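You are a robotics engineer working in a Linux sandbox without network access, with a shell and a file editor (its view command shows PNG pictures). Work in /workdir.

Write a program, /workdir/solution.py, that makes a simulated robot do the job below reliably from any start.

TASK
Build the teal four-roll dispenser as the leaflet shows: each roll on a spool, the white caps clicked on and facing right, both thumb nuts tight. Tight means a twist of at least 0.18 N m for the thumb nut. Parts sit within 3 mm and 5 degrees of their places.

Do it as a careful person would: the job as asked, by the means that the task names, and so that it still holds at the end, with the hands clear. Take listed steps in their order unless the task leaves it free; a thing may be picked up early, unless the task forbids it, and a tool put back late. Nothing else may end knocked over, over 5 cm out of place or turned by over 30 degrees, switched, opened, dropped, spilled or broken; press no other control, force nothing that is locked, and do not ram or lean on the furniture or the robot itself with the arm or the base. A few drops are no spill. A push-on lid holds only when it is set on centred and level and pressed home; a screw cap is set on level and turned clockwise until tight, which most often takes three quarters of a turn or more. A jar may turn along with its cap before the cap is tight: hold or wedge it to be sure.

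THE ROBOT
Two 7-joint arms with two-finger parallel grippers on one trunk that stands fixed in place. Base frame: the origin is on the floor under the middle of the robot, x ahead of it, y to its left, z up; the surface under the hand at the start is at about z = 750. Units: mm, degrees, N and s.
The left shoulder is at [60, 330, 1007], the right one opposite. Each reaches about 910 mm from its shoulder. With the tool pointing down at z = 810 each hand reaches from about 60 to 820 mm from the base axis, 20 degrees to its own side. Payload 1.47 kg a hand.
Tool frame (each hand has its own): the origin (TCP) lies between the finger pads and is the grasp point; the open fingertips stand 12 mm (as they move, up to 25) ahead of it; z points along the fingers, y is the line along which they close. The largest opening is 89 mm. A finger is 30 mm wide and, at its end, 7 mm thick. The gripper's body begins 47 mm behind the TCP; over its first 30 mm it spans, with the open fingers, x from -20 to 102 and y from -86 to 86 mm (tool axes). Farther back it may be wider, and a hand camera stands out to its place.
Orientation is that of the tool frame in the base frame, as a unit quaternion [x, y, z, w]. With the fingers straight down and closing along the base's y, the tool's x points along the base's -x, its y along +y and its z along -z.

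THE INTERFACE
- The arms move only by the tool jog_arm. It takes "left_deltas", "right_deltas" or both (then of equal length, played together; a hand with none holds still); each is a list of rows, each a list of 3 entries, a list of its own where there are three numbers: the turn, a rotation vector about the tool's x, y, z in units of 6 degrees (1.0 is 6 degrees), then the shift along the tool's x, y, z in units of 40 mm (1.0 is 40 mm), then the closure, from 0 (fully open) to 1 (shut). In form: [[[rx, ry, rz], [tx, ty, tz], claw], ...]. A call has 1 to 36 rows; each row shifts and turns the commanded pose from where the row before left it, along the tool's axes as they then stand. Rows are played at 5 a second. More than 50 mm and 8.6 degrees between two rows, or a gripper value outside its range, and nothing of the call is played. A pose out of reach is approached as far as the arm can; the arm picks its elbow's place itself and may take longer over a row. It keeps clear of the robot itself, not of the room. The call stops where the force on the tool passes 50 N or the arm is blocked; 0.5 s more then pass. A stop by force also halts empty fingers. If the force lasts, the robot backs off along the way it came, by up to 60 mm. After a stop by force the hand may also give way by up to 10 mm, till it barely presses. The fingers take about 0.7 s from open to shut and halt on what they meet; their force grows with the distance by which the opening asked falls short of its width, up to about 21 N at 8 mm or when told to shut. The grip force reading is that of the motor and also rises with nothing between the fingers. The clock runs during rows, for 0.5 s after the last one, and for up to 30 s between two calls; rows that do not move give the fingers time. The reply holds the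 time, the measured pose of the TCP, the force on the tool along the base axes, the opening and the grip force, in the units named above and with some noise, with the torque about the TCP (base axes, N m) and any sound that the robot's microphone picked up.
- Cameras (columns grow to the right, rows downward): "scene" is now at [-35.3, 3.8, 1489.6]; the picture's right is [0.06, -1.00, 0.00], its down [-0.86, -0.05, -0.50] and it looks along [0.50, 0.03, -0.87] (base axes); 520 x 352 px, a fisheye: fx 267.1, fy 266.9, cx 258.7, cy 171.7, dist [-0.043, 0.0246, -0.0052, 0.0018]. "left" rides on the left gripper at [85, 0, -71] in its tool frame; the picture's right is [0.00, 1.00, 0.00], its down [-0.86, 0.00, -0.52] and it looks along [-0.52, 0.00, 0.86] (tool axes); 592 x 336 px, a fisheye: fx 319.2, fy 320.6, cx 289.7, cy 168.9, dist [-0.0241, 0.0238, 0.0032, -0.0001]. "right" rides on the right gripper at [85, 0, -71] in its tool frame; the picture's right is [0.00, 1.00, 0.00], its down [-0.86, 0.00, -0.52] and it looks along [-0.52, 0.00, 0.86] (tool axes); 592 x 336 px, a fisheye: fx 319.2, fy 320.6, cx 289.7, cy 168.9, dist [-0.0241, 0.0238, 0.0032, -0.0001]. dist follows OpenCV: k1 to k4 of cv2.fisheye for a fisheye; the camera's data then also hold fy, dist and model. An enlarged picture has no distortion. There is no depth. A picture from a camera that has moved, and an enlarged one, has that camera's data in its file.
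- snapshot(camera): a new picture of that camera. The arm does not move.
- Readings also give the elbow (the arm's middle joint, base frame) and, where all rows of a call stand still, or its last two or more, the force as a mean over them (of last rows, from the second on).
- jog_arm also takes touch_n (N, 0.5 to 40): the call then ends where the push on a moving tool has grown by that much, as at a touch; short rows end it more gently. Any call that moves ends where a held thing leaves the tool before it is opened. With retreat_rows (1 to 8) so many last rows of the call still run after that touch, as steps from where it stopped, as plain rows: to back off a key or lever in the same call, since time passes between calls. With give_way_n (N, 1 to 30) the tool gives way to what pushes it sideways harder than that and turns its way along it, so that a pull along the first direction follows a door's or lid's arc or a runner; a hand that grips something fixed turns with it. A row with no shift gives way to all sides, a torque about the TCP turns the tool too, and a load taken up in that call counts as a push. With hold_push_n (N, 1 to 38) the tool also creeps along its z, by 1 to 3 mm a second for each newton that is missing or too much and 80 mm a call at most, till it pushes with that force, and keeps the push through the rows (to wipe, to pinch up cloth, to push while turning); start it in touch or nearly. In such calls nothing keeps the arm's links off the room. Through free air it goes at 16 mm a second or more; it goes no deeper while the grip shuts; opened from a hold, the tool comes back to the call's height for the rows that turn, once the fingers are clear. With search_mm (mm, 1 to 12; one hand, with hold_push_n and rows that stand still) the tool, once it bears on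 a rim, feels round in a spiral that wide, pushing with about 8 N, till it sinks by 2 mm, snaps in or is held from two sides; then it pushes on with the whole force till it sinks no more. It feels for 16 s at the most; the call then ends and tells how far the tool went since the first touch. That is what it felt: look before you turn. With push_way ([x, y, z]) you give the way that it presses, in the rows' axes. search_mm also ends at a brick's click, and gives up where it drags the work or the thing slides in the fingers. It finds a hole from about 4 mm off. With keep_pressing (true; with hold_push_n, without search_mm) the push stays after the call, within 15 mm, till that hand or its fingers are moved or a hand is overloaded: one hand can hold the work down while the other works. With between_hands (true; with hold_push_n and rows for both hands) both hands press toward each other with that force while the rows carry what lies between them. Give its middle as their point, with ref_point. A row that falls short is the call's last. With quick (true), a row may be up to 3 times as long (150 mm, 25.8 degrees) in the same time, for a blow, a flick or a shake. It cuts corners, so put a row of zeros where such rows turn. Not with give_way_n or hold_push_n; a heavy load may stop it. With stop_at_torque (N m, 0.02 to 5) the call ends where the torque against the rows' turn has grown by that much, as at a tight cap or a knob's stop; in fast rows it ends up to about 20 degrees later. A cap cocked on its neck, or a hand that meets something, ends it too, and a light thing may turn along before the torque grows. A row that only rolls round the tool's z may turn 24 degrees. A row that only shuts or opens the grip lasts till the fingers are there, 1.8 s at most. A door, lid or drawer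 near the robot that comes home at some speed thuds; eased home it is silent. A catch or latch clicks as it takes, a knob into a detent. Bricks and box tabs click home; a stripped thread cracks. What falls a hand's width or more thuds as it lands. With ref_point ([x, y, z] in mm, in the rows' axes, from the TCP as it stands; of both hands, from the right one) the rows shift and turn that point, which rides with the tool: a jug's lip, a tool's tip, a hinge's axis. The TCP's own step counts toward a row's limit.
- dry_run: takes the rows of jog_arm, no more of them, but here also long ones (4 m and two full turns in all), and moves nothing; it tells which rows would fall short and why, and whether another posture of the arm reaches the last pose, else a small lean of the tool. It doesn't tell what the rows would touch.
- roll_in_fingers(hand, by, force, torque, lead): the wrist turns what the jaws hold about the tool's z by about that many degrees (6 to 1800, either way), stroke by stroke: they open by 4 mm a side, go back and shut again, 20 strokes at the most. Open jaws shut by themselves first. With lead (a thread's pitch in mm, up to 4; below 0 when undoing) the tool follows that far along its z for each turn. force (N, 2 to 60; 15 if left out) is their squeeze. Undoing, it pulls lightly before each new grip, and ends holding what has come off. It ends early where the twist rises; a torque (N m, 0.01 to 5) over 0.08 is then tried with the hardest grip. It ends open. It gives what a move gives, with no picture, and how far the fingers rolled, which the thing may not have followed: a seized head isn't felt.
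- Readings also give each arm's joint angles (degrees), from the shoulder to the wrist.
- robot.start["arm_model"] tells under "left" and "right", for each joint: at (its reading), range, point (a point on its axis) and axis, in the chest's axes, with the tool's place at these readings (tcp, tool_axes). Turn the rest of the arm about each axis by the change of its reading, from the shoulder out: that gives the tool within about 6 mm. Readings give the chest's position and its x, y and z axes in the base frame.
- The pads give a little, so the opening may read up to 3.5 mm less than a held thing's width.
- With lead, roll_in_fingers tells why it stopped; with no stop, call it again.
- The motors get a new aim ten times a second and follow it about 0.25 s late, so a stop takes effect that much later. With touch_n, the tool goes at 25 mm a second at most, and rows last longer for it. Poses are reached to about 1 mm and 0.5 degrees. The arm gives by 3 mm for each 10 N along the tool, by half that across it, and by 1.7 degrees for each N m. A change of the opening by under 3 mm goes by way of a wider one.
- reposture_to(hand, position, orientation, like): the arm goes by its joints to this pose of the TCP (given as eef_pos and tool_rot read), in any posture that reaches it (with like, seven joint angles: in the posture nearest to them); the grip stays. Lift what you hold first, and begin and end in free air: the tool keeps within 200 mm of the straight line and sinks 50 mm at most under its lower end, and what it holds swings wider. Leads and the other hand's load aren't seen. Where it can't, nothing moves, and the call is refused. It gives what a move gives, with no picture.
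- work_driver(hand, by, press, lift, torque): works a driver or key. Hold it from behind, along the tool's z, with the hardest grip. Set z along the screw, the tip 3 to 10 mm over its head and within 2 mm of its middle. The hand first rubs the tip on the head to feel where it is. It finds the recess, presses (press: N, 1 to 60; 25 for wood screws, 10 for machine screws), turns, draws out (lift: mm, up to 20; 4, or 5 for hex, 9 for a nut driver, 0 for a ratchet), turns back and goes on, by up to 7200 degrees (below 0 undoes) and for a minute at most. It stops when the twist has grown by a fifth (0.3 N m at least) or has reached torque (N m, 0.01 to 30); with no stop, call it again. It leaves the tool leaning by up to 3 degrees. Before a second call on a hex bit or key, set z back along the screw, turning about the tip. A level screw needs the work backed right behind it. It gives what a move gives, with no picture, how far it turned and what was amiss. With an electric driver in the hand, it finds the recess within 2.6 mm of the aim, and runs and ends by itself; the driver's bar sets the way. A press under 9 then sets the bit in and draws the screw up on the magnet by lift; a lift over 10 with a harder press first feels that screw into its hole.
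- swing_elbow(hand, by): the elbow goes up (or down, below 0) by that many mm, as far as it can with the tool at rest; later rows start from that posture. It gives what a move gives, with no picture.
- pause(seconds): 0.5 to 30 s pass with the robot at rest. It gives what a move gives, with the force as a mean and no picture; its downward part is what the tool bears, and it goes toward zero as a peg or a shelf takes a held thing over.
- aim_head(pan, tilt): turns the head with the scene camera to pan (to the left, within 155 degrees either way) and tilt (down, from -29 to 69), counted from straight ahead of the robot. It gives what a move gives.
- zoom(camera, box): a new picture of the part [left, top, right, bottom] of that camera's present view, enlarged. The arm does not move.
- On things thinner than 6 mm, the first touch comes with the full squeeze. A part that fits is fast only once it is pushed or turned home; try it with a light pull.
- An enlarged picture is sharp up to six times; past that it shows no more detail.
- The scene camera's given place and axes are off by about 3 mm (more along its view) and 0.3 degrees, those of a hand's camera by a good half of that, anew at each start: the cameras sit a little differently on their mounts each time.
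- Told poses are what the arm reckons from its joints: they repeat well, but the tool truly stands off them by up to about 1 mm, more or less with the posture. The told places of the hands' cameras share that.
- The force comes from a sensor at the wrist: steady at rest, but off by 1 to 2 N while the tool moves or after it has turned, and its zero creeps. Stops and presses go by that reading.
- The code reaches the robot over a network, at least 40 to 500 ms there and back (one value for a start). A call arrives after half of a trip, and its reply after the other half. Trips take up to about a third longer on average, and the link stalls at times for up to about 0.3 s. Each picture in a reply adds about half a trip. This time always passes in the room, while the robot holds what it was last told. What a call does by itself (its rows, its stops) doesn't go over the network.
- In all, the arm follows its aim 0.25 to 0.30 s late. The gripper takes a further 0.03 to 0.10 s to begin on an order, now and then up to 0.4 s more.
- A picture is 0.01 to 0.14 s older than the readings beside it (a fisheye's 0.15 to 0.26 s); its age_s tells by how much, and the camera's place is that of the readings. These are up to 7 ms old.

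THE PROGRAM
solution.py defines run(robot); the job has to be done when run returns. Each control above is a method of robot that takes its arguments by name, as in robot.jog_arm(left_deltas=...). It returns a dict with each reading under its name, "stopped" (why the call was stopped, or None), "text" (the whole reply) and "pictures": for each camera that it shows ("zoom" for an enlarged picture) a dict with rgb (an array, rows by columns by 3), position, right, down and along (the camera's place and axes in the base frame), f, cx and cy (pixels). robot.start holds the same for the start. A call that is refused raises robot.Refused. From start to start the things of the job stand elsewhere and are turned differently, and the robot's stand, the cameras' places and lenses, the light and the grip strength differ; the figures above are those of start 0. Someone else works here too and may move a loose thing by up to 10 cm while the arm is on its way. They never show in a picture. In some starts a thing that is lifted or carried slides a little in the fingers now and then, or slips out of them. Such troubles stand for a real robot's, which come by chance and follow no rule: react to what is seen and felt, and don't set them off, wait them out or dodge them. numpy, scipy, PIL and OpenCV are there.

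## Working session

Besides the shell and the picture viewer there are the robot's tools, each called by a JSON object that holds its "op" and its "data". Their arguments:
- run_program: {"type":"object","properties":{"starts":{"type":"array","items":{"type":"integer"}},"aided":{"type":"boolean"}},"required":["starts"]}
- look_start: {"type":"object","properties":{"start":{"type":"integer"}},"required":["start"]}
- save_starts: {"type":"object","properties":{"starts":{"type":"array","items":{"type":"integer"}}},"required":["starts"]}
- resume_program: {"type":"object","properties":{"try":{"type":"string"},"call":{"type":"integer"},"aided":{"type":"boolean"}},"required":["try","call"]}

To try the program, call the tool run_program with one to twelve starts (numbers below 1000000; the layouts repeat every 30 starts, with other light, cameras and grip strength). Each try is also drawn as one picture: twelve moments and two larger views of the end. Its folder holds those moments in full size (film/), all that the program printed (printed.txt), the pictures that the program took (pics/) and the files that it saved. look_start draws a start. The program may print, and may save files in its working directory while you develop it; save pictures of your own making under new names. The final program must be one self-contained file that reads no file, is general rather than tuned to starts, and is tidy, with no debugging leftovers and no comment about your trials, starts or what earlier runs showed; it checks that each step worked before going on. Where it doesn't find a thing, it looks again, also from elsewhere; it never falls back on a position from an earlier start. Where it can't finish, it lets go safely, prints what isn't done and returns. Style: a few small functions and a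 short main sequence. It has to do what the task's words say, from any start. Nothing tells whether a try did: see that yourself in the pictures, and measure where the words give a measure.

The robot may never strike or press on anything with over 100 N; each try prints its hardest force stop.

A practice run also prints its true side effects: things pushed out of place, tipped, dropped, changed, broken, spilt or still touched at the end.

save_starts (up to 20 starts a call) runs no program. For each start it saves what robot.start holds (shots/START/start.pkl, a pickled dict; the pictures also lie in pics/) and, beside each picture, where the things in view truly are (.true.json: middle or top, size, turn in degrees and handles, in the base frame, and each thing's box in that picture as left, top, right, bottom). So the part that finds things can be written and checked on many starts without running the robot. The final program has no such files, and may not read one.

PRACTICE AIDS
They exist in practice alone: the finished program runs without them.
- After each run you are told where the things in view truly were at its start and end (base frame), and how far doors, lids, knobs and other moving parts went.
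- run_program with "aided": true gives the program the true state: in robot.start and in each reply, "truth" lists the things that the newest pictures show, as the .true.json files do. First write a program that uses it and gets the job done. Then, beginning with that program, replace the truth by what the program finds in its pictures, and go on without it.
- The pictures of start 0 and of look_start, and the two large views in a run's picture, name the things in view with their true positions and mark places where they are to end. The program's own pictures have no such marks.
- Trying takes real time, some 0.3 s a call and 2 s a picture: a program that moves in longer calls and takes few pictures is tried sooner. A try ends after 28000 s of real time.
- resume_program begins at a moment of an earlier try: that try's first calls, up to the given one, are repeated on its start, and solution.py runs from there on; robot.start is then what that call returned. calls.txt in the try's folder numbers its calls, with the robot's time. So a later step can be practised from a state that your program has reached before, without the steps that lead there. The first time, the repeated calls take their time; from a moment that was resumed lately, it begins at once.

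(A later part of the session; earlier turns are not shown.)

```bash
cd /workdir && sed -n 185,215p src/b_kit.py; cat src/d_arm.py src/f_job.py
```

```text
        """The point under it on the table, or on whatever taller it lies on."""
        return np.r_[self.place[:2], self.bottom() if self.bottom() > TABLE + 15 else TABLE]

    def resting(self, footing, *rests):
        """The thing lying on a point with these tilts, turned every way."""
        step = 30 if self.kind.spins == ROUND else 12 if self.kind is SUPPORT else 4
        for tilt in rests:
            height = self.kind.perch * (not tilt.any() and footing[2] == TABLE) - self.at(turn(tilt)).bottom()
            for yaw in np.arange(0, 360 if norm(tilt) % 180 else 360 / len(self.kind.spins), step):
                yield self.at(shift(footing + height * Z) @ turn(yaw * Z) @ turn(tilt))

    def overlap(self, others):
        """The share of it that lies inside the others."""
        points = apply(self.pose, thinned(self.kind.shape.inside, 100))
        return sum(kind.shape.contains(apply(inv(pose), points)).mean() for other in others
                   for kind, pose in other.pieces() if norm(pose[:3, 3] - self.place) < kind.shape.radius + 30)

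    def surfaced(self, others, eye):
        """The thing, brought toward the eye till it is out of the others."""
        closer = (self.at(shift(way * unit(eye - self.place)) @ self.pose) for way in range(0, 100, 4))
        return next((thing for thing in closer if thing.overlap(others) < 0.12), self)

    def outline(self, eye, others=()):
        """Points and directions of the edges that show from the eye."""
        edges = np.vstack([kind.shape.outline(apply(inv(pose), eye)) @ pose[:3, :3].T + [pose[:3, 3], 0 * Z]
                           for kind, pose in self.pieces()])
        return edges[visible(edges[:, 0], eye, [self, *others])].swapaxes(0, 1)


RACKED_SUPPORTS = Thing(replace(SUPPORT, rests=tilts(0), perch=0, holds=()), fittings=[
    Thing(SUPPORT, shift(-42 * X)), Thing(SUPPORT, shift(42 * X)), Thing(SUPPORT_RACK, shift(-35 * Z))])
# ---------------------------------------------------------------- the arms

WIDEST = 89
SLACK = 12  # how much wider than a part the fingers open
PARKED = {"left": (0, -10, 0, 110, 0, 80, -70), "right": (12, 0, 0, 55, 0, 80, 0)}  # out of the head's view
USUAL = {"left": (0, 20, 0, 80, 0, 70, 0), "right": (20, 20, -20, 80, 0, 70, 0)}  # the right elbow leans off the wall
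JOINT_MARGINS = [(8, 80, 8, 45, 8, 8, -999), (-8, -8, -8, -25, -8, -8, 999)]  # at the low and high end of each range


def gripper_boxes(opening, held):
    """Low and high corners of boxes round a finger, its rib and linkage, body, wrist, camera and load."""
    side, tip = opening / 2, fingertip(opening)
    boxes = [[(-16, side, tip - 40), (16, side + 7.2, tip)], [(-8, side, tip - 45), (8, side + 14, tip - 10)],
             [(-18, 0, -80), (18, side + 32, tip - 42)], [(-18, 0, -80), (18, side + 52, tip - 57)],
             [(-28, 0, -77), (39, 54, -44)], [(-57, 0, -290), (57, 57, -77)], [(0, -16, -100), (108, 16, -64)]]
    return np.float32(boxes + ([[held.cloud().min(0), held.cloud().max(0)]] if held else []))


def corners(boxes):
    return np.vstack([box((low[0], high[0]), (-high[1], high[1]), (low[2], high[2])) for low, high in boxes])


def clearances(boxes, pose, cloud):
    """How far each box, or its mirror image, keeps from the points with the tool at a pose."""
    points = np.float32(apply(inv(pose), cloud)).T.copy()
    points[1] = abs(points[1])
    return np.array([np.maximum(low - points, points - high).max(0).min() for low, high in boxes[..., None]])


def backed(pose, distance):
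    """A tool pose drawn back as nearly upward as the fingers can slide off a part."""
    side = pose[:3, 1]
    return shift(distance * unit(Z - side[2] * side)) @ pose


def enlarged(robot, camera, share=1.0):
    """A new picture of the square in the middle of a camera's view that takes up a share of its height."""
    size = np.array(robot.start["pictures"][camera]["rgb"].shape[1::-1])
    square = np.r_[size - share * size[1], size + share * size[1]] / 2
    return robot.zoom(camera=camera, box=square.astype(int).tolist())["pictures"]["zoom"]


class Arm:
    def __init__(self, robot, side):
        self.robot, self.side = robot, side
        self.model = {name: np.array(values) for name, values in robot.start["arm_model"][side].items()}
        self.chest = shift(robot.start["chest position"])
        self.held = None  # the thing in the fingers, posed in the tool's frame
        self.taken_from = None  # where it can be put back
        self.handicap = 3 * (side == "right")  # added to the cost of its moves
        self.width, self.clicks = WIDEST, 0
        self.read(robot.start)
        self.aim, self.opening = self.pose, WIDEST  # as last commanded
        self.mount = inv(self.pose) @ camera_pose(robot.start["pictures"][side])
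        self.correction = np.eye(4)

    def read(self, reply):
        self.pose = shift(reply[f"{self.side}_eef_pos"])
        self.pose[:3, :3] = Rotation.from_quat(reply[f"{self.side}_tool_rot"]).as_matrix()
        before, self.width = self.width, reply[f"{self.side}_grip_width"]
        self.joints = np.array(reply[f"{self.side}_joint angles"])
        self.clicks += bool(re.search("heard.*snap", reply["text"]))
        if reply["stopped"]:
            self.aim = self.pose
        if self.held and self.width < 2:
            self.held = None
            raise Trouble("it slipped out of the fingers")
        if self.held and abs(self.width - before) > 5:
            self.held.pose, self.taken_from = nudged(self.held.pose, np.r_[10 * Z, 90 * X]), None
            raise Trouble("it tipped over in the fingers")
        return reply

    def forward(self, joints):
        """The tool's poses for rows of joint angles, how they change with each angle, and the joints' places."""
        poses, axes, pivots = np.tile(self.chest, (len(joints), 1, 1)), [], []
        for axis, point, angles in zip(self.model["axis"], self.model["point"], (joints - self.model["at"]).T):
            axes.append(poses[:, :3, :3] @ axis)
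            pivots.append(poses[:, :3] @ np.r_[point, 1])
            poses[:, :3, :3] @= Rotation.from_rotvec(np.outer(angles, axis), degrees=True).as_matrix()
            poses[:, :3, 3] = pivots[-1] - poses[:, :3, :3] @ point
        poses = poses @ shift(self.model["tcp"])
        poses[:, :3, :3] @= self.model["tool_axes"].T
        slopes = np.dstack([np.radians(np.cross(axes, poses[:, :3, 3] - pivots)), axes])
        return poses, slopes.swapaxes(0, 1), pivots

    def elbow_room(self, joints, cloud):
        """How far the forearm keeps from the wall and from tall things, for rows of joint angles."""
        pivots, tall = self.forward(joints)[2], cloud[cloud[:, 2] > TABLE + 200]
        forearms = np.linspace(pivots[3], pivots[5], 5)
        return np.minimum(KDTree(tall).query(forearms)[0], forearms[..., 1] - WALL).min(0)

    def solve(self, goals, likes=None):
        """Joint angles for tool poses, how far the tool has to lean to get there, and the poses with that lean."""
        if likes is None:
            x, y, _ = (goals[:, :3, 3] - 250 * goals[:, :3, 2] - self.model["point"][0]).T
            likes = np.tile(np.array(USUAL[self.side], float), (len(goals), 1))
            likes[:, 0] += np.degrees(np.arctan2(y, x)) * self.model["axis"][0, 2]
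        low, high = self.model["range"].T + JOINT_MARGINS
        joints, weights = likes, np.repeat([1, 0.5], 3)
        bias = np.array([0, 0, 1e-3, 0, 5e-5, 0, 0])
        for _ in range(30):
            poses, slopes, _ = self.forward(joints)
            lean = Rotation.from_matrix(goals[:, :3, :3] @ poses[:, :3, :3].swapaxes(1, 2)).as_rotvec(degrees=True)
            miss = np.c_[goals[:, :3, 3] - poses[:, :3, 3], lean]
            beyond = joints.clip(low, high) - joints
            stiffness = np.eye(7) * (0.005 + bias + 10 * (beyond != 0))[:, None]
            pull = np.einsum("njk,nk->nj", slopes, miss * weights ** 2) + bias * (likes - joints) + 10 * beyond
            step = np.linalg.solve(slopes * weights ** 2 @ slopes.swapaxes(1, 2) + stiffness, pull[..., None])[..., 0]
            joints = joints + step / (abs(step).max(1, keepdims=True) / 30).clip(1)
        joints[:, 6] = (joints[:, 6] + 180) % 360 - 180
        poses[:, :3, 3], leans = goals[:, :3, 3], norm(miss, axis=1)
        return joints, leans, np.where(leans[:, None, None] < 0.5, goals, poses)

    def posture(self, goal, like=None):
        """Goes by the joints to a pose close by."""
        joints, _, poses = self.solve(goal[None], (self.joints if like is None else like)[None])
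        self.aim = poses[0]
        reply = self.read(self.robot.reposture_to(
            hand=self.side, position=goal[:3, 3].tolist(), like=joints[0].tolist(),
            orientation=Rotation.from_matrix(self.aim[:3, :3]).as_quat().tolist()))
        if reply["stopped"]:
            self.handicap += 20 * ("blocked" in reply["stopped"])
            raise Trouble(reply["stopped"])

    def travel(self, goal, cloud, joints=None):
        """Goes to a pose at the lowest level at which hand and load clear the points."""
        joints = self.solve(goal[None])[0][0] if joints is None else joints
        legs = 1 + int(max(norm(offset(self.pose, goal)[:3]) / 130, abs(joints - self.joints)[:6].max() / 22))
        postures = np.linspace(self.joints, joints, 12 * legs + 1)
        poses, boxes = self.forward(postures)[0], gripper_boxes(self.width, self.held)
        poses[[0, -1]] = self.pose, goal
        for level in np.arange(poses[[0, -1], 2, 3].min(), TABLE + 400, 15):
            poses[:, 2, 3] = poses[:, 2, 3].clip(level)
            if all(apply(pose, corners(boxes))[:, 2].min() > TABLE + 15 and clearances(boxes, pose, cloud).min() > 12
                   for pose in poses):
                break
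        for pose, like in zip(poses[::12], postures[::12]):
            if not near(pose, self.pose, 5, 5) and not near(pose, goal, 5, 15):
                self.posture(pose, like)
        self.posture(goal, joints)

    def park(self, cloud):
        joints = np.array(PARKED[self.side], float)
        goal = self.forward(joints[None])[0][0]
        if not near(self.pose, goal, 20, 10):
            self.travel(goal, cloud, joints)

    def jog(self, goal, pace=15, rest=0, **options):
        """Goes straight to a pose, by the pace in each row, and rests for some rows."""
        step = offset(self.aim, goal)
        count = 1 + int(max(norm(step[:3]) / pace, norm(step[3:]) / 8))
        poses = [nudged(self.aim, share * step) for share in np.linspace(0, 1, min(count, 30) + 1)] + [goal] * rest
        steps = [offset(np.eye(4), inv(before) @ after) for before, after in zip(poses, poses[1:])]
        rows = [[(step[3:] / 6).tolist(), (step[:3] / 40).tolist(), 1 - self.opening / WIDEST] for step in steps]
        self.aim = goal
        return self.read(self.robot.jog_arm(**{f"{self.side}_deltas": rows}, **options))

    def grip(self, opening):
        self.opening = min(opening, WIDEST)
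        if abs(self.width - self.opening) > 1:
            self.jog(self.aim, rest=1)

    def press(self, force, **options):
        """Presses straight down."""
        self.jog(self.aim, rest=7, hold_push_n=force, push_way=(-self.aim[2, :3]).tolist(), **options)
        self.aim = self.pose

    def rise(self, height):
        """Draws the hand up. Pressed fingertips coming free can cut that short; so does a part that is stuck."""
        goal = backed(self.aim, height)
        for _ in range(3):
            reply = self.jog(goal, touch_n=6) if self.held else self.jog(goal)
            if self.held and reply[f"{self.side}_force"][2] < -6:
                self.release()
                raise Trouble("it is stuck")
            if not reply["stopped"]:
                break

    def release(self):
        self.held = None
        self.grip(self.width + SLACK - 2)
        self.rise(50)

    def fingers(self):
        finger = shift(0, self.width / 2, fingertip(self.width))
        return Thing(FINGER, self.pose @ finger, [Thing(FINGER, inv(finger) @ turn(180 * Z) @ finger)])

    def look(self):
        self.read(self.robot.pause(seconds=0.6))
        picture = enlarged(self.robot, self.side)
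        self.pose = camera_pose(picture) @ inv(self.mount)
        return View(picture, self.correction, [self.fingers()])

    def calibrate(self):
        """Finds how the hand's camera really sits, from the sight of the fingers."""
        self.grip(50)
        view = self.look()
        seen = fingers = view.foreground.pop()
        for _ in range(2):
            seen = track([view], seen, (), (3, 3, 3, 0.02, 0.02, 0.02), view.pose[:3, :3])[1]
        self.correction = self.correction @ view.correction(seen, fingers)




# ---------------------------------------------------------------- the job

TRIES = 20


def reach(bench, arm, part, pose, opening):
    """Brings the hand down to a pose given in the frame of an upright round part."""
    poses = spun(shift(part.place), part.kind) @ pose
    pose = poses[bench.easiest([arm], poses, opening, bench.cloud(part))[1]]
    arm.grip(opening)
    bench.move(arm, raised(pose, 30))
    arm.jog(pose, pace=4, touch_n=8)


def tighten(bench, arm, nut):
    hold, = NUT.holds
    reach(bench, arm, nut, hold.tool(0, 0, hold.depth), hold.width + SLACK)
    for _ in range(5):
        reply = arm.read(bench.robot.roll_in_fingers(hand=arm.side, by=1200, lead=1, torque=0.22))
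        arm.aim = arm.pose
        if "rose to the torque" in reply["text"]:
            return arm.rise(50)
    raise Trouble("it does not get tight")


def install(bench, kind, seat):
    """Mounts a part on the base."""
    bench.survey()
    part, arm = mount(bench, bench.locate(kind), *bench.locate(BASE), seat)
    if kind is NUT:
        tighten(bench, arm, part)
        check(bench, arm, part, bench.base, seat)
    bench.things.remove(part)
    bench.base.fittings.append(part.at(seat))


def rack_spools(bench):
    """Stands each spool that lies about in the nearest free hole of the rack."""
    spools = bench.locate(SPOOL)
    for k, spool in enumerate(spools):
        gaps = norm([(bench.rack.pose @ SOCKETS)[:, :3, 3] - other.place for other in spools], axis=2)
        if gaps[k].min() > 8 or spool.strayed and not bench.covered(spool):
            mount(bench, [spool], bench.rack, SOCKETS[(gaps[k] + 999 * (np.delete(gaps, k, 0) < 8).any(0)).argmin()])
    return spools


def click_cap(bench, roll):
    """Puts a cap on the spool in a roll, and presses it home with the fingertips."""
    clicks = sum(arm.clicks for arm in bench.arms)
    cap, arm = mount(bench, bench.locate(CAP), roll, BORE)
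    sat_there = bool(bench.views)
    reach(bench, arm, cap, shift((5 + fingertip(14)) * Z) @ turn(180 * X), 14)
    arm.press(20)
    arm.rise(50)
    arm.grip(60)
    if sum(arm.clicks for arm in bench.arms) == clicks and not sat_there:
        bench.lose(cap)
        raise Trouble("the cap did not click")
    check(bench, arm, cap, roll, BORE)
    return cap


def build_reel(bench, reel_kind, roll_kind):
    """Puts a roll on the nearest spool in the rack, and a cap on that."""
    bench.survey()
    roll, = bench.locate(roll_kind)
    spool = min(rack_spools(bench), key=lambda spool: norm(roll.place - spool.place))
    if roll.strayed or not near(roll.pose, spool.pose, 5):
        mount(bench, [roll], spool, HUB)
    cap = click_cap(bench, roll)
    reel = Thing(reel_kind, roll.pose, [Thing(SPOOL, inv(HUB)), Thing(CAP, BORE)])
    bench.things = [*bench.besides(roll, spool, cap), reel]


def let_go(bench):
    """Puts down what a hand still holds, and takes the hands off the work."""
    for arm in bench.arms:
        if arm.held and (arm.taken_from is None or bench.setbacks > 2):
            stand_up(bench, arm)
        elif arm.held:
            set_down(bench, arm, arm.taken_from @ inv(arm.held.pose))
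        elif arm.pose[2, 3] < TABLE + 100:
            arm.release()
    bench.park()


def attempt(bench, name, step, *arguments):
    """Tries a step till it works. Tells whether it did."""
    for bench.setbacks in range(TRIES):
        try:
            if bench.setbacks:
                let_go(bench)
            step(bench, *arguments)
            return True
        except (Trouble, bench.robot.Refused, ValueError, cv2.error) as trouble:
            print(f"{name}: {trouble}")
    return False


def leaflet():
    """The steps, in the leaflet's order."""
    steps = [("finding the kit", Bench.take_stock)]
    steps += [(f"support {n}", install, SUPPORT, slot) for n, slot in enumerate(SLOTS, 1)]
    steps += [("tear plate", install, PLATE, RAIL)]
    steps += [(f"thumb nut {n}", install, NUT, stud) for n, stud in enumerate(STUDS, 1)]
    for roll, reel, bay in zip(ROLLS, REELS, BAYS):
        steps += [(f"making the {reel.name}", build_reel, reel, roll), (f"hanging the {reel.name}", install, reel, bay)]
    return steps


def run(robot):
    bench, steps = Bench(robot), leaflet()
    while steps and attempt(bench, *steps[0]):
        steps.pop(0)
    attempt(bench, "clearing the hands", let_go)
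    print("Not done: " + ", ".join(map(first, steps)) if steps else "The dispenser is built.")
```

```bash
cd /workdir && cat src/e_bench.py
```

```text
# ---------------------------------------------------------------- the workbench

def cheapest(costs):
    if costs.min() == np.inf:
        raise Trouble("the hand has no room")
    return costs.argmin()


class Bench:
    """The arms, and what is known of the things on the table."""

    def __init__(self, robot):
        self.robot = robot
        self.arms = [Arm(robot, side) for side in ("left", "right")]
        self.things, self.missing = [], []
        self.views = []  # close ones, taken since anything was touched
        self.base = self.rack = self.backdrop = None
        self.far_side = np.inf  # the x at which the kit ends
        self.correction = np.eye(4)  # of the head camera's pose
        self.setbacks, self.dice = 0, np.random.default_rng(0)

    def all(self, kind):
        return [thing for thing in self.things if thing.kind is kind]

    def besides(self, *things):
        return [thing for thing in self.things if thing not in things]

    def neighbours(self, part):
        """What could be moved to make room round a part."""
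        return [thing for thing in self.besides(part)
                if thing.kind.holds and thing.kind is not SPOOL and near(thing.pose, part.pose, 60)]

    def covered(self, thing):
        return any(it.kind.holds and near(it.pose, thing.pose, 30) and it.place[2] > thing.place[2] - 2
                   for it in self.besides(thing))

    def cloud(self, *without):
        return np.vstack([0 * Z] + [thing.cloud() for thing in self.besides(*without)])

    def lose(self, thing):
        if thing in self.things:
            self.things.remove(thing)
            self.missing.append(thing)

    def regain(self, thing, pose):
        thing.pose = pose
        self.missing.remove(thing)
        self.things.append(thing)

    def update(self, thing, score, seen):
        if score < SURE:
            self.lose(thing)
            raise Trouble(f"the {thing.kind.name} is not where it was expected")
        thing.pose = seen.pose

    def track_host(self, views, host, part):
        """The score and match of what a part goes on. The rack is best told by the spools that stand in it."""
        standing = {spool: Thing(SPOOL, socket) for spool in self.all(SPOOL) for socket in SOCKETS
                    if host is self.rack and spool is not part and near(host.pose @ socket, spool.pose, 5)}
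        whole = replace(host, fittings=[*host.fittings, *standing.values()])
        return track(views, whole, [*self.besides(host, part, *standing), part], LEVEL)

    def efforts(self, arm, poses, opening, cloud, most_lean=1, margin=-1):
        """How awkward each tool pose is (infinite if it won't do), and the joint angles for it."""
        boxes = gripper_boxes(opening, None)
        costs, joints = np.full(len(poses), np.inf), np.zeros((len(poses), 7))
        chosen = np.flatnonzero((corners(boxes) @ poses[:, 2, :3].T + poses[:, 2, 3]).min(0) > TABLE - 2)
        if len(chosen):
            joints[chosen], leans, poses = arm.solve(poses[chosen])
            for k, lean, pose, room in zip(chosen, leans, poses, arm.elbow_room(joints[chosen], cloud)):
                if lean < most_lean and abs(joints[k, 6]) < 160 and room > 130:
                    strain = norm((joints[k] - USUAL[arm.side])[[2, 4]]) / 30
                    costs[k] = arm.handicap + lean + strain + self.crowding(boxes, pose, cloud, margin)
        return costs + min(2 * self.setbacks, 8) * self.dice.random(len(costs)), joints  # vary what has failed

    def crowding(self, boxes, pose, cloud, margin):
        (x, y, z), gaps = apply(pose, corners(boxes)).T, clearances(boxes, pose, cloud)
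        if gaps.min() < margin or x.min() < TRUNK or y.min() < WALL + 20 or z.min() < TABLE - 2:
            return np.inf
        overhead = cloud[cloud[:, 2] > z.min() + 12]
        if len(overhead) and any(clearances(boxes, backed(pose, up), overhead).min() < margin for up in (12, 26, 42)):
            return np.inf
        return (30 / (gaps + 2)).sum() + 3 * max(TABLE + 1 - z.min(), 0) + max(x.max() - self.far_side, 0) / 10

    def easiest(self, arms, poses, opening, cloud, extra=0):
        """The arm and the index of the tool pose that go together best."""
        costs = np.array([costs + extra + norm(joints - arm.joints, axis=1) / 100
                          for arm in arms for costs, joints in [self.efforts(arm, poses, opening, cloud)]])
        return arms[cheapest(costs.min(1))], cheapest(costs.min(0))

    def park(self, but=None):
        for arm in self.arms:
            if arm is not but:
                arm.park(self.cloud())

    def move(self, arm, pose):
        self.park(but=arm)
        arm.travel(pose, self.cloud())

    def overview(self, share=0.56):
        self.park()
        return View(enlarged(self.robot, "scene", share), self.correction)

    def peer(self, place, distance, earlier=()):
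        """A hand camera's view of a place, from another side than the earlier views."""
        camera = turn(180 * X) @ shift(0, distance / 8, -distance)
        cameras = np.array([shift(place) @ turn(yaw * Z) @ turn(tilt) @ camera
                            for yaw in ROUND for tilt in (-25 * X, -5 * X, 15 * X, 22 * Y, -22 * Y)])
        eyes, poses = cameras[:, :3, 3], cameras @ inv(self.arms[0].mount)
        hidden = np.array([1 - visible(place + lattice(15, 10, 5), eye, [self.base]).mean() for eye in eyes])
        sameness = sum((0.7 - norm(eyes - view.eye, axis=1) / distance).clip(0) for view in earlier)
        arm, index = self.easiest(self.arms, poses, WIDEST, self.cloud(), 20 * hidden + 60 * sameness)
        arm.grip(WIDEST)
        self.move(arm, poses[index])
        return arm.look()

    def inspect(self, place):
        """Close views of a place from two sides."""
        self.views = [self.peer(place, 250)]
        self.views.append(self.peer(place, 250, self.views))
        return self.views

    def face_base(self):
        """Turns the head till it sees the base, and then toward it. Returns the base as seen."""
        for pan in (-8, 35, -50):
            self.robot.aim_head(pan=pan + 3 * self.setbacks, tilt=52)
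            view = self.overview(0.75)
            middle = apply(view.pose, Z * (TABLE - view.eye[2]) / view.pose[2, 2])
            score, base = find([view], Thing(BASE), (), middle, 400)
            if score > SURE:
                x, y, z = unit(apply(base.pose, 70 * Y) - view.eye)
                self.robot.aim_head(pan=float(np.degrees(np.arctan2(y, x))), tilt=float(2 - np.degrees(np.arcsin(z))))
                return base
        raise Trouble("the base is not to be seen")

    def find_base(self):
        """Measures the base with a hand's camera, and sets the head's camera right by that."""
        self.base = base = self.face_base()
        self.things = [base]
        self.add(Thing(LEAFLET), self.overview(0.75))
        self.update(base, *find([self.peer(apply(base.pose, 40 * Y), 340)], base, (), base.footing(), 30))
        view = self.overview()
        seen = fit([view], find([view], base, (), base.footing(), 30)[1], (), (20, 20, 10, 0.1, 0.1, 20))
        self.correction = self.correction @ view.correction(seen, base)

    def add(self, thing, view):
        self.update(thing, *find([view], thing, self.things, self.base.footing(), 400))
        self.things.append(thing)

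    def rack_matches(self, view, kind, parts):
        """Matches for a rack near its parts, and under each pair of them."""
        places = [part.footing() for part in parts]
        yield find([view], Thing(kind), self.things, np.mean(places, axis=0), 100)
        for (a, b), hole in itertools.product(itertools.combinations(places, 2), RACK_HOLES[:3]):
            pose = shift(a) @ turn(np.degrees(np.arctan2(*(b - a)[1::-1])) * Z) @ shift(-hole * X)
            yield match([view], [None], Thing(kind, pose), self.things, LEVEL)

    def take_stock(self):
        self.park()
        for arm in self.arms:
            arm.calibrate()
        self.find_base()
        view = self.overview()
        self.add(replace(RACKED_SUPPORTS), view)
        self.things[-1:] = Thing(SUPPORT, self.things[-1].pose), *self.things[-1].fitted()
        self.missing = [Thing(kind) for kind in (*ROLLS, PLATE, NUT, NUT, *[CAP] * 4, *[SPOOL] * 4)]
        self.seek([view], self.base.place, 420)
        for kind, part in ((SPOOL_RACK, SPOOL), (CAP_RACK, CAP), (PLATE_STAND, PLATE)):
            self.things.append(max(self.rack_matches(view, kind, self.locate(part)), key=first)[1])
        self.rack = self.all(SPOOL_RACK)[0]
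        self.far_side = self.cloud(*self.all(LEAFLET))[:, 0].max()
        self.backdrop = view.light.copy()
        for part in self.things:
            if part.kind.holds:
                view.blot_out(self.backdrop, part)

    def seek(self, views, place, radius):
        for thing in list(self.missing):
            if thing.kind is SPOOL and self.covered(thing):
                score, seen = 1, thing
            else:
                score, seen = find(views, thing, self.things, np.r_[place[:2], TABLE], radius)
            if score > (CERTAIN - min(self.setbacks, 5) / 50 if thing.strayed and thing.kind.holds else SURE):
                self.regain(thing, seen.pose)

    def recover(self, view, footing, radius):
        """Looks closely wherever a view hints at a missing thing."""
        for thing in self.missing:
            thing.strayed = True
        for thing in list(self.missing):
            if thing in self.missing:
                score, seen = match([view], [None], thing, self.things, thing.kind.spread)
                score, seen = max((score + 0.05, seen), find([view], thing, self.things, footing, radius), key=first)
                if score > 0.15:
                    self.seek(self.inspect(seen.place), seen.place, 60)

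    def survey(self):
        """Checks that each loose thing is where it was last seen, and seeks those that are not."""
        view, self.views = self.overview(), []
        view.discount(self.backdrop)
        self.recover(view, self.base.footing(), 420)
        for thing in [thing for thing in self.things if thing.kind.holds or thing is self.base]:
            if not self.covered(thing) and match([view], [None], thing, self.besides(thing), STILL)[0] < 0.25:
                self.lose(thing)
        self.recover(view, self.base.footing(), 420)

    def locate(self, kind):
        """The things of a kind. Where the head has missed one, a hand's camera looks for it."""
        places = [thing.footing() for thing in self.missing if thing.kind is kind and thing.place.any()]
        for place in [*places, *apply(self.base.pose, box((0, -170, 170), (30, 200), 0))]:
            if any(thing.kind is kind for thing in self.missing):
                self.recover(self.peer(place, 320), np.r_[place[:2], TABLE], 160)
        if not self.all(kind):
            raise Trouble(f"no {kind.name} is to be seen")
        return self.all(kind)

    def free_spots(self):
        """The roomiest points on the table within the kit."""
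        kit = ConvexHull(self.cloud(*self.all(LEAFLET))[1:, :2]).equations
        spots = self.base.footing() + lattice(300, 25)
        spots = spots[within([kit], spots[:, :2], -30)]
        return spots[np.argsort(-KDTree(self.cloud()[:, :2]).query(spots[:, :2])[0])[:10]]


# ---------------------------------------------------------------- picking and placing

@dataclass
class Grasp:
    cost: float
    arm: Arm
    part: Thing
    pose: np.ndarray
    width: float
    mounts: bool  # whether the part can go to its seat in this grasp


def spun(pose, kind):
    return pose @ np.array([turn(angle * Z) for angle in kind.spins])


def dipping(bench, reel):
    """The poses of a reel that dips one flange into its bay and eases the loose support aside till the other fits."""
    way = bench.base.pose[:3, 0] * np.sign((bench.base.place - reel[:3, 3]) @ bench.base.pose[:3, 0])
    return [nudged(reel, np.r_[ahead * way + height * Z, tilt * np.cross(Z, way)]) for ahead, height, tilt
            in ((3, 47, 12), (3, 33.6, 12), (6.5, 33.6, 12), (2, 30, 0), (0, 24, 0), (0, -1, 0))]


def placings(bench, arm, kind, goal, tool, opening, cloud):
    """For each turn in which a part fits its goal: how awkward it is to put it there, and the joint angles."""
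    poses = spun(raised(goal, kind.proud), kind) @ tool
    costs, joints = bench.efforts(arm, poses, opening, cloud, most_lean=1 if arm.held else 0.5)
    if kind in REELS:
        costs += 20 * arm.solve(spun(dipping(bench, goal)[1], kind) @ tool)[1]
    return costs, joints


def grasps(bench, arms, parts, goal=None):
    """The grasps that bring one of the parts to a goal; without a goal, those that merely lift it."""
    mounts = goal is not None
    margin = 1.5 if mounts and bench.setbacks % 2 else -1
    for arm, part in itertools.product(arms, parts):
        cloud = bench.cloud(part)
        for hold in part.kind.holds:
            for tool, cost in hold.for_mounting() if mounts else hold.from_all_sides():
                poses, opening = spun(part.pose, part.kind) @ tool, hold.width + SLACK
                costs, start = bench.efforts(arm, poses, opening, cloud, 6, margin)
                costs += cost + norm(start - arm.joints, axis=1) / 100
                if mounts and costs.min() < np.inf:
                    placing, end = placings(bench, arm, part.kind, goal, tool, opening, cloud)
                    costs += (placing[:, None] + norm(start - end[:, None], axis=2) / 100).min(0)
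                if costs.min() < np.inf:
                    yield Grasp(costs.min(), arm, part, poses[costs.argmin()], hold.width, mounts)


def plan(bench, arms, parts, goal):
    """The best grasp, if there is any."""
    options = list(grasps(bench, arms, parts, goal)) or grasps(bench, arms, parts)
    return min(options, key=lambda grasp: grasp.cost, default=None)


def examine(bench, views, part, goal):
    others, views = bench.besides(part), [view for view in views if view.shows(part.cloud()).all()] or views[-1:]
    poses = [part.pose, goal] if goal is not None and near(goal, part.pose, 45) else [part.pose]
    if len(views) > 1 and part.kind in (CAP, NUT):  # they look much the same upside down
        poses.append(part.pose @ turn(180 * X))
    matches = [track(views, part.at(pose), others, LOOSE) for pose in poses]
    if len(views) == 1 or matches[0][0] < CERTAIN:
        matches.append(find(views, part, others, part.footing(), 25))
    bench.update(part, *likeliest(views, others, matches))


def approach(bench, parts, goal=None):
    """Chooses one of the parts and looks at it from above its grasp. Returns that grasp, if there is any."""
    grasp = plan(bench, bench.arms, parts, goal)
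    if parts and not (grasp and (grasp.mounts or bench.views)):
        part = grasp.part if grasp else parts[0]
        examine(bench, bench.inspect(part.place), part, goal)
        grasp = plan(bench, bench.arms, parts, goal)
    for _ in range(4):
        if not grasp:
            break
        arm, seen_from = grasp.arm, grasp.pose
        arm.grip(grasp.width + SLACK)
        bench.move(arm, backed(grasp.pose, 55))
        examine(bench, [*bench.views, arm.look()], grasp.part, goal)
        grasp = plan(bench, [arm], [grasp.part], goal)
        if grasp and near(seen_from, grasp.pose, 15, 35):
            return grasp
    return None


def lift(bench, grasp):
    if not grasp:
        raise Trouble("there is no way to grip it")
    arm, part, bench.views = grasp.arm, grasp.part, []
    bench.lose(part)
    arm.grip(grasp.width + SLACK)
    arm.posture(backed(grasp.pose, 30))
    arm.jog(arm.solve(grasp.pose[None], arm.joints[None])[2][0], pace=4, touch_n=8)
    if not near(arm.pose, grasp.pose, 3.5, 8):
        raise Trouble("the fingers met something on their way down")
    arm.grip(0)
    if abs(arm.width - grasp.width) > 4.5:
        raise Trouble("the fingers did not close on it")
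    miss = offset(np.eye(4), inv(arm.pose) @ grasp.pose) * (1, 0, 1, 0, 1, 0)  # the pads centre the part
    arm.held, arm.taken_from = part.at(nudged(np.eye(4), miss) @ inv(grasp.pose) @ part.pose), part.pose
    arm.rise(25)


def set_down(bench, arm, pose):
    bench.move(arm, raised(pose, 25))
    arm.jog(pose, pace=3, touch_n=4)
    arm.release()


def righting_efforts(bench, lying):
    """How awkward it is to grip a support from its top, for poses in which it lies flat."""
    poses = np.array([shift(*pose[:2, 3], TABLE + 30) @ turn(np.degrees(np.arctan2(*pose[1::-1, 2])) * Z)
                      for pose in lying]) @ turn(225 * Y)
    return np.min([bench.efforts(arm, poses, 60, bench.cloud())[0] for arm in bench.arms], axis=0).clip(0, 200)


def stand_up(bench, arm):
    """Sets the held part down where there is room, as upright as the hand can turn it."""
    points = np.vstack([arm.held.cloud(), corners(gripper_boxes(arm.width, None))])
    leans = (*tilts(*range(-35, 60, 5)), 35 * X, -35 * X)
    poses = [turn(yaw * Z) @ turn(180 * X) @ turn(lean) @ shift(-arm.held.place)
             for yaw in ROUND[::2] for lean in leans]
    poses = [raised(pose, -apply(pose, points)[:, 2].min()) for pose in poses]
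    poses = np.vstack([shift(spot) @ poses for spot in bench.free_spots()])
    parts = poses @ arm.held.pose
    costs = tilt = np.degrees(np.arccos(parts[:, 2, 2].clip(-1, 1)))
    if arm.held.kind is SUPPORT:  # rather than let it topple, lay it ready for a better grasp
        costs, flat = np.where(tilt < 11, 3 * tilt, 300 + abs(tilt - 90)), abs(tilt - 90) < 12
        costs[flat] = 80 + righting_efforts(bench, parts[flat]) if flat.any() else 0
    set_down(bench, arm, poses[bench.easiest([arm], poses, arm.width + SLACK, bench.cloud(), costs)[1]])


def line_up(bench, arm, host, seat):
    """Brings the held part over its seat, looking at both together. Returns the tool pose that seats it."""
    hover = arm.held.kind.hover
    for _ in range(3):
        arm.posture(raised(host.pose @ seat @ inv(arm.held.pose), hover))
        views, held = [arm.look()], arm.held.at(arm.pose @ arm.held.pose)
        bench.update(held, *track(views, held, bench.things, HELD, arm.pose[:3, [2, 0, 1]], range(-24, 25, 4)))
        bench.update(host, *bench.track_host(views, host, held))
        arm.held.pose = inv(arm.pose) @ held.pose
        if near(held.pose, raised(host.pose @ seat, hover), 5, 6):
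            break
    return host.pose @ seat @ inv(arm.held.pose)


def lower(arm, target):
    """Lowers the held part gently, and feels round for the way in if it bears too early."""
    kind = arm.held.kind
    arm.posture(raised(target, kind.entry + 9))
    arm.jog(raised(target, -1), pace=1.5, touch_n=4)
    for options in ({}, {"search_mm": 3}):
        if arm.pose[2, 3] > target[2, 3] + kind.drop:
            arm.press(5, **options)


def dip(bench, arm, target):
    """Lowers the held reel into its bay, as far as it goes."""
    start, *poses = dipping(bench, target @ arm.held.pose) @ inv(arm.held.pose)
    arm.posture(start)
    for pose in poses:
        arm.jog(pose, pace=1.5, touch_n=4)
        if arm.pose[2, 3] > pose[2, 3] + 1.5:
            break


def insert(bench, arm, host, seat):
    """Carries the held part to its seat and lowers it in."""
    kind, tool = arm.held.kind, inv(arm.held.pose)
    costs, joints = placings(bench, arm, kind, host.pose @ seat, tool, arm.width + SLACK - 2, bench.cloud())
    seat = spun(seat, kind)[cheapest(costs + norm(joints - arm.joints, axis=1) / 100)]
    bench.move(arm, raised(host.pose @ seat @ tool, kind.hover))
    for aside in (0, 1, -1, 2, -2):
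        target = line_up(bench, arm, host, shift(aside * X) @ seat)
        if kind in REELS:
            dip(bench, arm, target)
        else:
            lower(arm, target)
        if arm.pose[2, 3] < target[2, 3] + kind.drop:
            return
        arm.rise(12)
    raise Trouble("it does not go in")


def seated(bench, arm, part, host, seat):
    """Looks whether a part sits in its seat."""
    views, others, proud = [arm.look()], bench.besides(part), part.kind.proud
    if not bench.covered(host):
        bench.update(host, *max(bench.track_host(views, host, part), (0.6, host), key=first))
    bench.update(part, *likeliest(views, others, [track(views, part, others, LOOSE)]))
    return any(near(raised(pose, height), part.pose, 2.8, 9) and norm(pose[:3, 2] - part.pose[:3, 2]) < 0.08
               for pose in spun(host.pose @ seat, part.kind) for height in (0, proud / 2, proud))


def check(bench, arm, part, host, seat):
    if not seated(bench, arm, part, host, seat):
        bench.lose(part)
        raise Trouble("it does not sit right")


def carry(bench, grasp, host, seat):
    """Takes a part to its seat, or, where the grasp won't do for that, to where a better one can be had."""
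    lift(bench, grasp)
    arm, part = grasp.arm, grasp.part
    if not grasp.mounts:
        stand_up(bench, arm)
        raise Trouble(f"the {part.kind.name} had to be set down first")
    part.pose = host.pose @ seat
    insert(bench, arm, host, seat)
    arm.release()
    bench.regain(part, host.pose @ seat)
    check(bench, arm, part, host, seat)


def mount(bench, parts, host, seat):
    """Sees to it that one of the parts sits in a seat of the host. Returns it, and the arm that hovers over it."""
    goal = host.pose @ seat
    in_the_way = [part for part in parts if near(part.pose, goal, 45)]
    strays = [part for part in parts if part.strayed and bench.setbacks < 6]
    parts = in_the_way or strays or parts
    grasp = approach(bench, parts, goal)
    if not (grasp and near(grasp.part.pose, goal, 15) and seated(bench, grasp.arm, grasp.part, host, seat)):
        grasp = grasp or approach(bench, bench.neighbours(parts[0]))
        carry(bench, grasp, host, seat)
    part, goal = grasp.part, host.pose @ seat
    part.pose, part.strayed = shift((part.place - goal[:3, 3]) * (1, 1, part.kind.proud > 0)) @ goal, False
    return part, grasp.arm
```

```bash
cd /workdir && cat dev/tail.py; cat dev/b.sh; cat runs/041_start48/printed.txt; ls runs/041_start48
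```

```text
# ======== development log
import pickle, time, sys, traceback
np.set_printoptions(precision=1,suppress=True,linewidth=200)
class D: truth=[]; n=0; z=-1; t=0; recs=[]; bench=None
class Proxy:
    def __init__(s,r): s.r=r; s.start=r.start; s.Refused=r.Refused
    def __getattr__(s,name):
        def call(**k):
            try: r=getattr(s.r,name)(**k)
            except s.Refused as e: D.n+=1; log('REFUSED',name,k,e); raise
            D.n+=1; D.t=r.get('time',D.t)
            if name=='zoom': D.z+=1; D.truth=r.get('truth') or []
            L=[l.split(';')[0][:100] for l in r['text'].split('\n') if not l.startswith(('left_','right_','time','chest','head','hardest','stops so','truth')) and 'joints allow' not in l and l.strip()]
            side=k.get('hand') or ('left' if 'left_deltas' in k else 'right')
            o={a:b for a,b in k.items() if a in('touch_n','hold_push_n','search_mm','by','torque','stop_at_torque','give_way_n')}
            if name=='reposture_to' and norm(np.subtract(r[side+'_eef_pos'],k['position']))>3: L.append('SHORT of %s'%np.array(k['position']))
            if name=='reposture_to' and abs(np.subtract(r[side+'_joint angles'],k['like'])).max()>35: L.append('POSTURE %s %s'%(r[side+'_joint angles'],np.array(k['like'])))
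            if name not in('zoom','snapshot','aim_head') and (L or o): log('  ',name[:4],*['%s=%s'%x for x in o.items()],np.array(r[side+'_eef_pos']),'F',np.array(r[side+'_force']),'w',r[side+'_grip_width'],*[l.replace('stopped in row','row').replace(' (left hand)','').replace(' (right hand)','').replace('the force on the tool changed by as much as was asked','touch').replace('it sank and bears again, or is held from two sides','sank').replace('tool went since the first touch','went') for l in L])
            return r
        return call
import builtins
def print(*a):
    with open('log.txt','a') as f: builtins.print(*a,file=f)
def log(*a): print('c%d z%d'%(D.n,D.z),*a)
def pack(t): return (t.kind.name,t.pose.copy(),[pack(f) for f in t.fittings])
def err(t,quiet=0):
    N={'support':'reel support','spool':'tape spool','cap':'spool cap'}; k=t.kind
    T=D.truth['things'] if isinstance(D.truth,dict) else D.truth
    T=[x for x in T if x['name']==N.get(k.name,k.name.replace(' reel',' roll').replace(' roll',' tape roll'))]
    if not T: return ''
    c=apply(t.pose,(k.shape.edges[:,0].min(0)+k.shape.edges[:,0].max(0))/2); x=min(T,key=lambda x:norm(c-x['centre']))
    if quiet and norm(c-x['centre'])<4 and abs(x['tilt']-tilt(t.pose))<8: return ''
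    return 'ERR %s t%s'%(c-x['centre'],x['tilt'])
def tilt(p): return np.degrees(np.arccos(np.clip(p[2,2],-1,1)))
def wrap(owner,name):
    def deco(f):
        old=globals()[name] if owner is None else getattr(owner,name)
        new=lambda *a,**k: f(old,*a,**k)
        globals().__setitem__(name,new) if owner is None else setattr(owner,name,new)
    return deco
@wrap(View,'__init__')
def _(old,s,p,c,*a): old(s,p,c,*a); s.z=D.z; s.corr=c
for nm in ('track','find'):
    @wrap(None,nm)
    def _(old,V,t,o,*a,nm=nm):
        r=old(V,t,o,*a); D.recs.append((V[-1].z,[(s.z,s.corr,[pack(x) for x in s.foreground]) for s in V],nm,pack(t),[pack(x) for x in o],a,r[0],pack(r[1]))); return r
@wrap(Bench,'update')
def _(old,s,t,sc,b):
    log('  see',t.kind.name,'%.2f'%sc,b.place,'t%.1f'%tilt(b.pose),'moved',offset(t.pose,b.pose)[:3],err(b)); return old(s,t,sc,b)
@wrap(Bench,'seek')
def _(old,s,*a):
    M=list(s.missing); n=len(D.recs); old(s,*a); R=[x for x in D.recs[n:] if x[5][1]==a[2]]
    if M and len(M)<12: log('SEEK',*['%s %.2f %s t%.0f %s'%(x[3][0],x[6],x[7][1][:3,3].round().astype(int),tilt(x[7][1]),err(unpack(x[7]),1)) for x in R],*['MISSING '+t.kind.name for t in s.missing])
@wrap(Arm,'calibrate')
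def _(old,s): old(s); log('cal',offset(np.eye(4),s.correction))
@wrap(None,'plan')
def _(old,b,*a,**k):
    r=old(b,*a,**k)
    log('  plan',*(['%.1f'%r.cost,r.arm.side,r.part.kind.name,r.pose[:3,3],'z',r.pose[:3,2],'cam',r.pose[:3,0],'w',r.width,'' if r.mounts else 'RESCUE'] if r else ['inf'])); return r
@wrap(None,'match')
def _(old,V,T,t,o,spread,*a):
    r=old(V,T,t,o,spread,*a)
    if spread is STILL and r[0]<.35: log('  weak',t.kind.name,'%.2f'%r[0],t.place)
    return r
@wrap(Bench,'peer')
def _(old,s,*a): a[1]==320 and log('PEER',*a[:2]); return old(s,*a)
@wrap(None,'line_up')
def _(old,b,arm,*a): r=old(b,arm,*a); log('  target',r[:3,3]); return r
@wrap(None,'attempt')
def _(old,b,name,*a):
    D.bench=b; log('STEP',name,'t=%.0f cpu=%.0f'%(D.t,time.process_time()))
    if b.things: pickle.dump(dict(things=[pack(t) for t in b.things],missing=[pack(t) for t in b.missing],b={k:v for k,v in vars(b).items() if k in('wall','far_side','correction')},arms=[x.correction for x in b.arms],step=D.step),open('state%d.pkl'%D.n,'wb'))
    D.step+=1; D.drop=list(DROPS)
    return old(b,name,*a)
D.step=0; DROPS=(); FAST=False; D.drop=[]; PDROP=1; D.rng=np.random.default_rng()
@wrap(Arm,'travel')
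def _(old,s,*a):
    k=[k for k in D.drop if s.held and k in s.held.kind.name]
    if not k: return old(s,*a)
    D.drop.remove(k[0])
    if D.rng.random()>PDROP: return old(s,*a)
    legs=[]; s.posture=lambda *x:legs.append(x); old(s,*a); del s.posture
    P=[s.pose]+[l[0] for l in legs]; w=np.array([norm(offset(p,q)[:3]) for p,q in zip(P,P[1:])]); k=D.rng.choice(len(w),p=w/w.sum())
    for l in legs[:k]: s.posture(*l)
    f=D.rng.random(); o=offset(P[k],P[k+1]); s.posture(nudged(P[k],f*o),s.joints+f*(legs[k][1]-s.joints))
    log('DROP',s.held.kind.name,(s.pose@s.held.pose)[:3,3]); s.opening=s.width+6; h,s.held=s.held,None; s.jog(shift(20*unit(o[:3]))@s.aim,pace=11,rest=2); s.held=h; s.grip(0)
@wrap(None,'tighten')
def _(old,*a):
    if not FAST: old(*a)
RESUME=None; SKIP=(); STOP=99
def unpack(p):
    K={k.name:k for k in [v for v in list(globals().values()) if isinstance(v,Kind)]+ROLLS+REELS}
    return Thing(K[p[0]],p[1],[unpack(f) for f in p[2]])
@wrap(None,'leaflet')
def _(old): return [s for s in old() if not any(k in s[0] for k in SKIP)][D.step:STOP]
@wrap(Bench,'take_stock')
def _(old,b):
    if not RESUME: old(b); np.save('backdrop.npy',b.backdrop); return
    b.backdrop=np.load('/workdir/runs/'+RESUME[0]+'/backdrop.npy'); np.save('backdrop.npy',b.backdrop)
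    S=D.S; b.things=[unpack(p) for p in S['things']]; b.missing=[unpack(p) for p in S['missing']]; vars(b).update(S['b'])
    b.base=b.all(BASE)[0]; b.rack=b.all(SPOOL_RACK)[0]; r=b.robot.pause(seconds=0.5)
    for a,c in zip(b.arms,S['arms']): a.correction=c; a.read(r); a.aim=a.pose; a.opening=min(a.width,89)
@wrap(None,'run')
def _(old,robot):
    r=Proxy(robot)
    if RESUME:
        d='/workdir/runs/'+RESUME[0]; D.S=pickle.load(open(d+'/state%d.pkl'%RESUME[1],'rb')); D.step=D.S['step']
        try: r.start=pickle.load(open(d+'/start.pkl','rb'))
        except OSError: r.start=pickle.load(open('/workdir/shots/0/start.pkl','rb'))
    pickle.dump(r.start,open('start.pkl','wb'))
    try: old(r)
    except Exception: print(traceback.format_exc(-3))
    pickle.dump(D.recs,open('recs.pkl','wb')); log('END t=%.0f cpu=%.0f'%(D.t,time.process_time()))
cd /workdir; cat src/*.py dev/tail.py > solution.py; echo "$1" >> solution.py; python -m pyflakes solution.py 2>/dev/null | grep -v redefin | head; python -m py_compile solution.py
support 2: it slipped out of the fingers
support 2: stopped (right hand): the held thing left the tool; the commanded pose is now the measured one
hanging the green reel: it does not sit right
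The dispenser is built.
calls.txt
film
film.png
pics
printed.txt
solution.py
```

View /workdir/runs/041_start48/film.png

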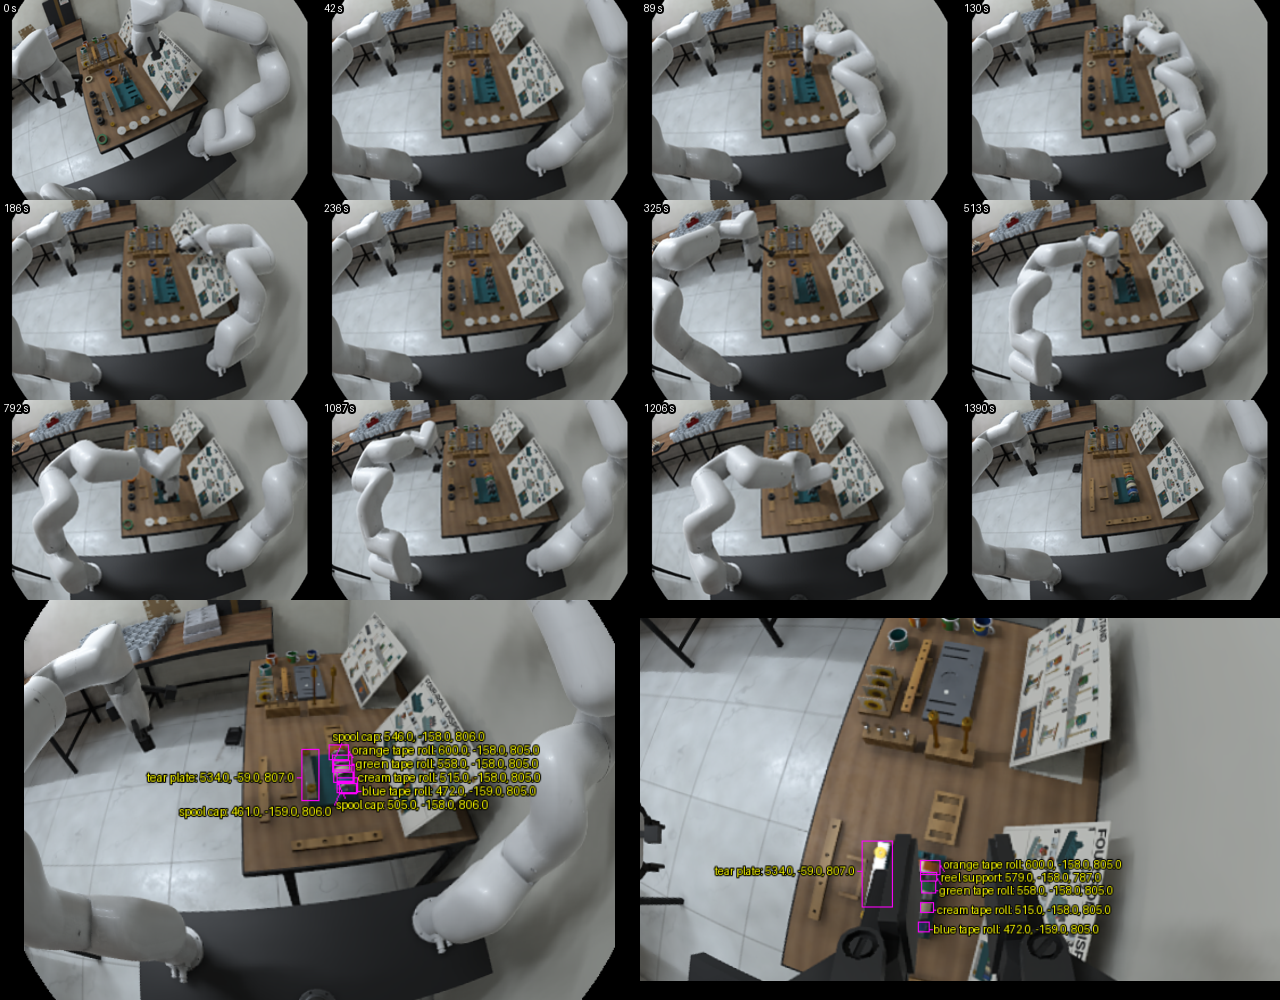

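```bash
cd /workdir && wc -l runs/041_start48/calls.txt; grep -n -i -E "left the tool|stopped" runs/041_start48/calls.txt | head -20; sed -n 1,5p runs/041_start48/calls.txt | cut -c1-250; ls runs/041_start48/pics | wc -l; ls runs/041_start48/pics | head
```

```text
713 runs/041_start48/calls.txt
1 1.3 s reposture_to
2 2.6 s reposture_to
3 3.8 s reposture_to
4 5.6 s reposture_to
5 7.4 s reposture_to
188
000_left.json
000_left.png
000_right.json
000_right.png
000_scene.json
000_scene.png
011_zoom.json
011_zoom.png
014_zoom.json
014_zoom.png
```

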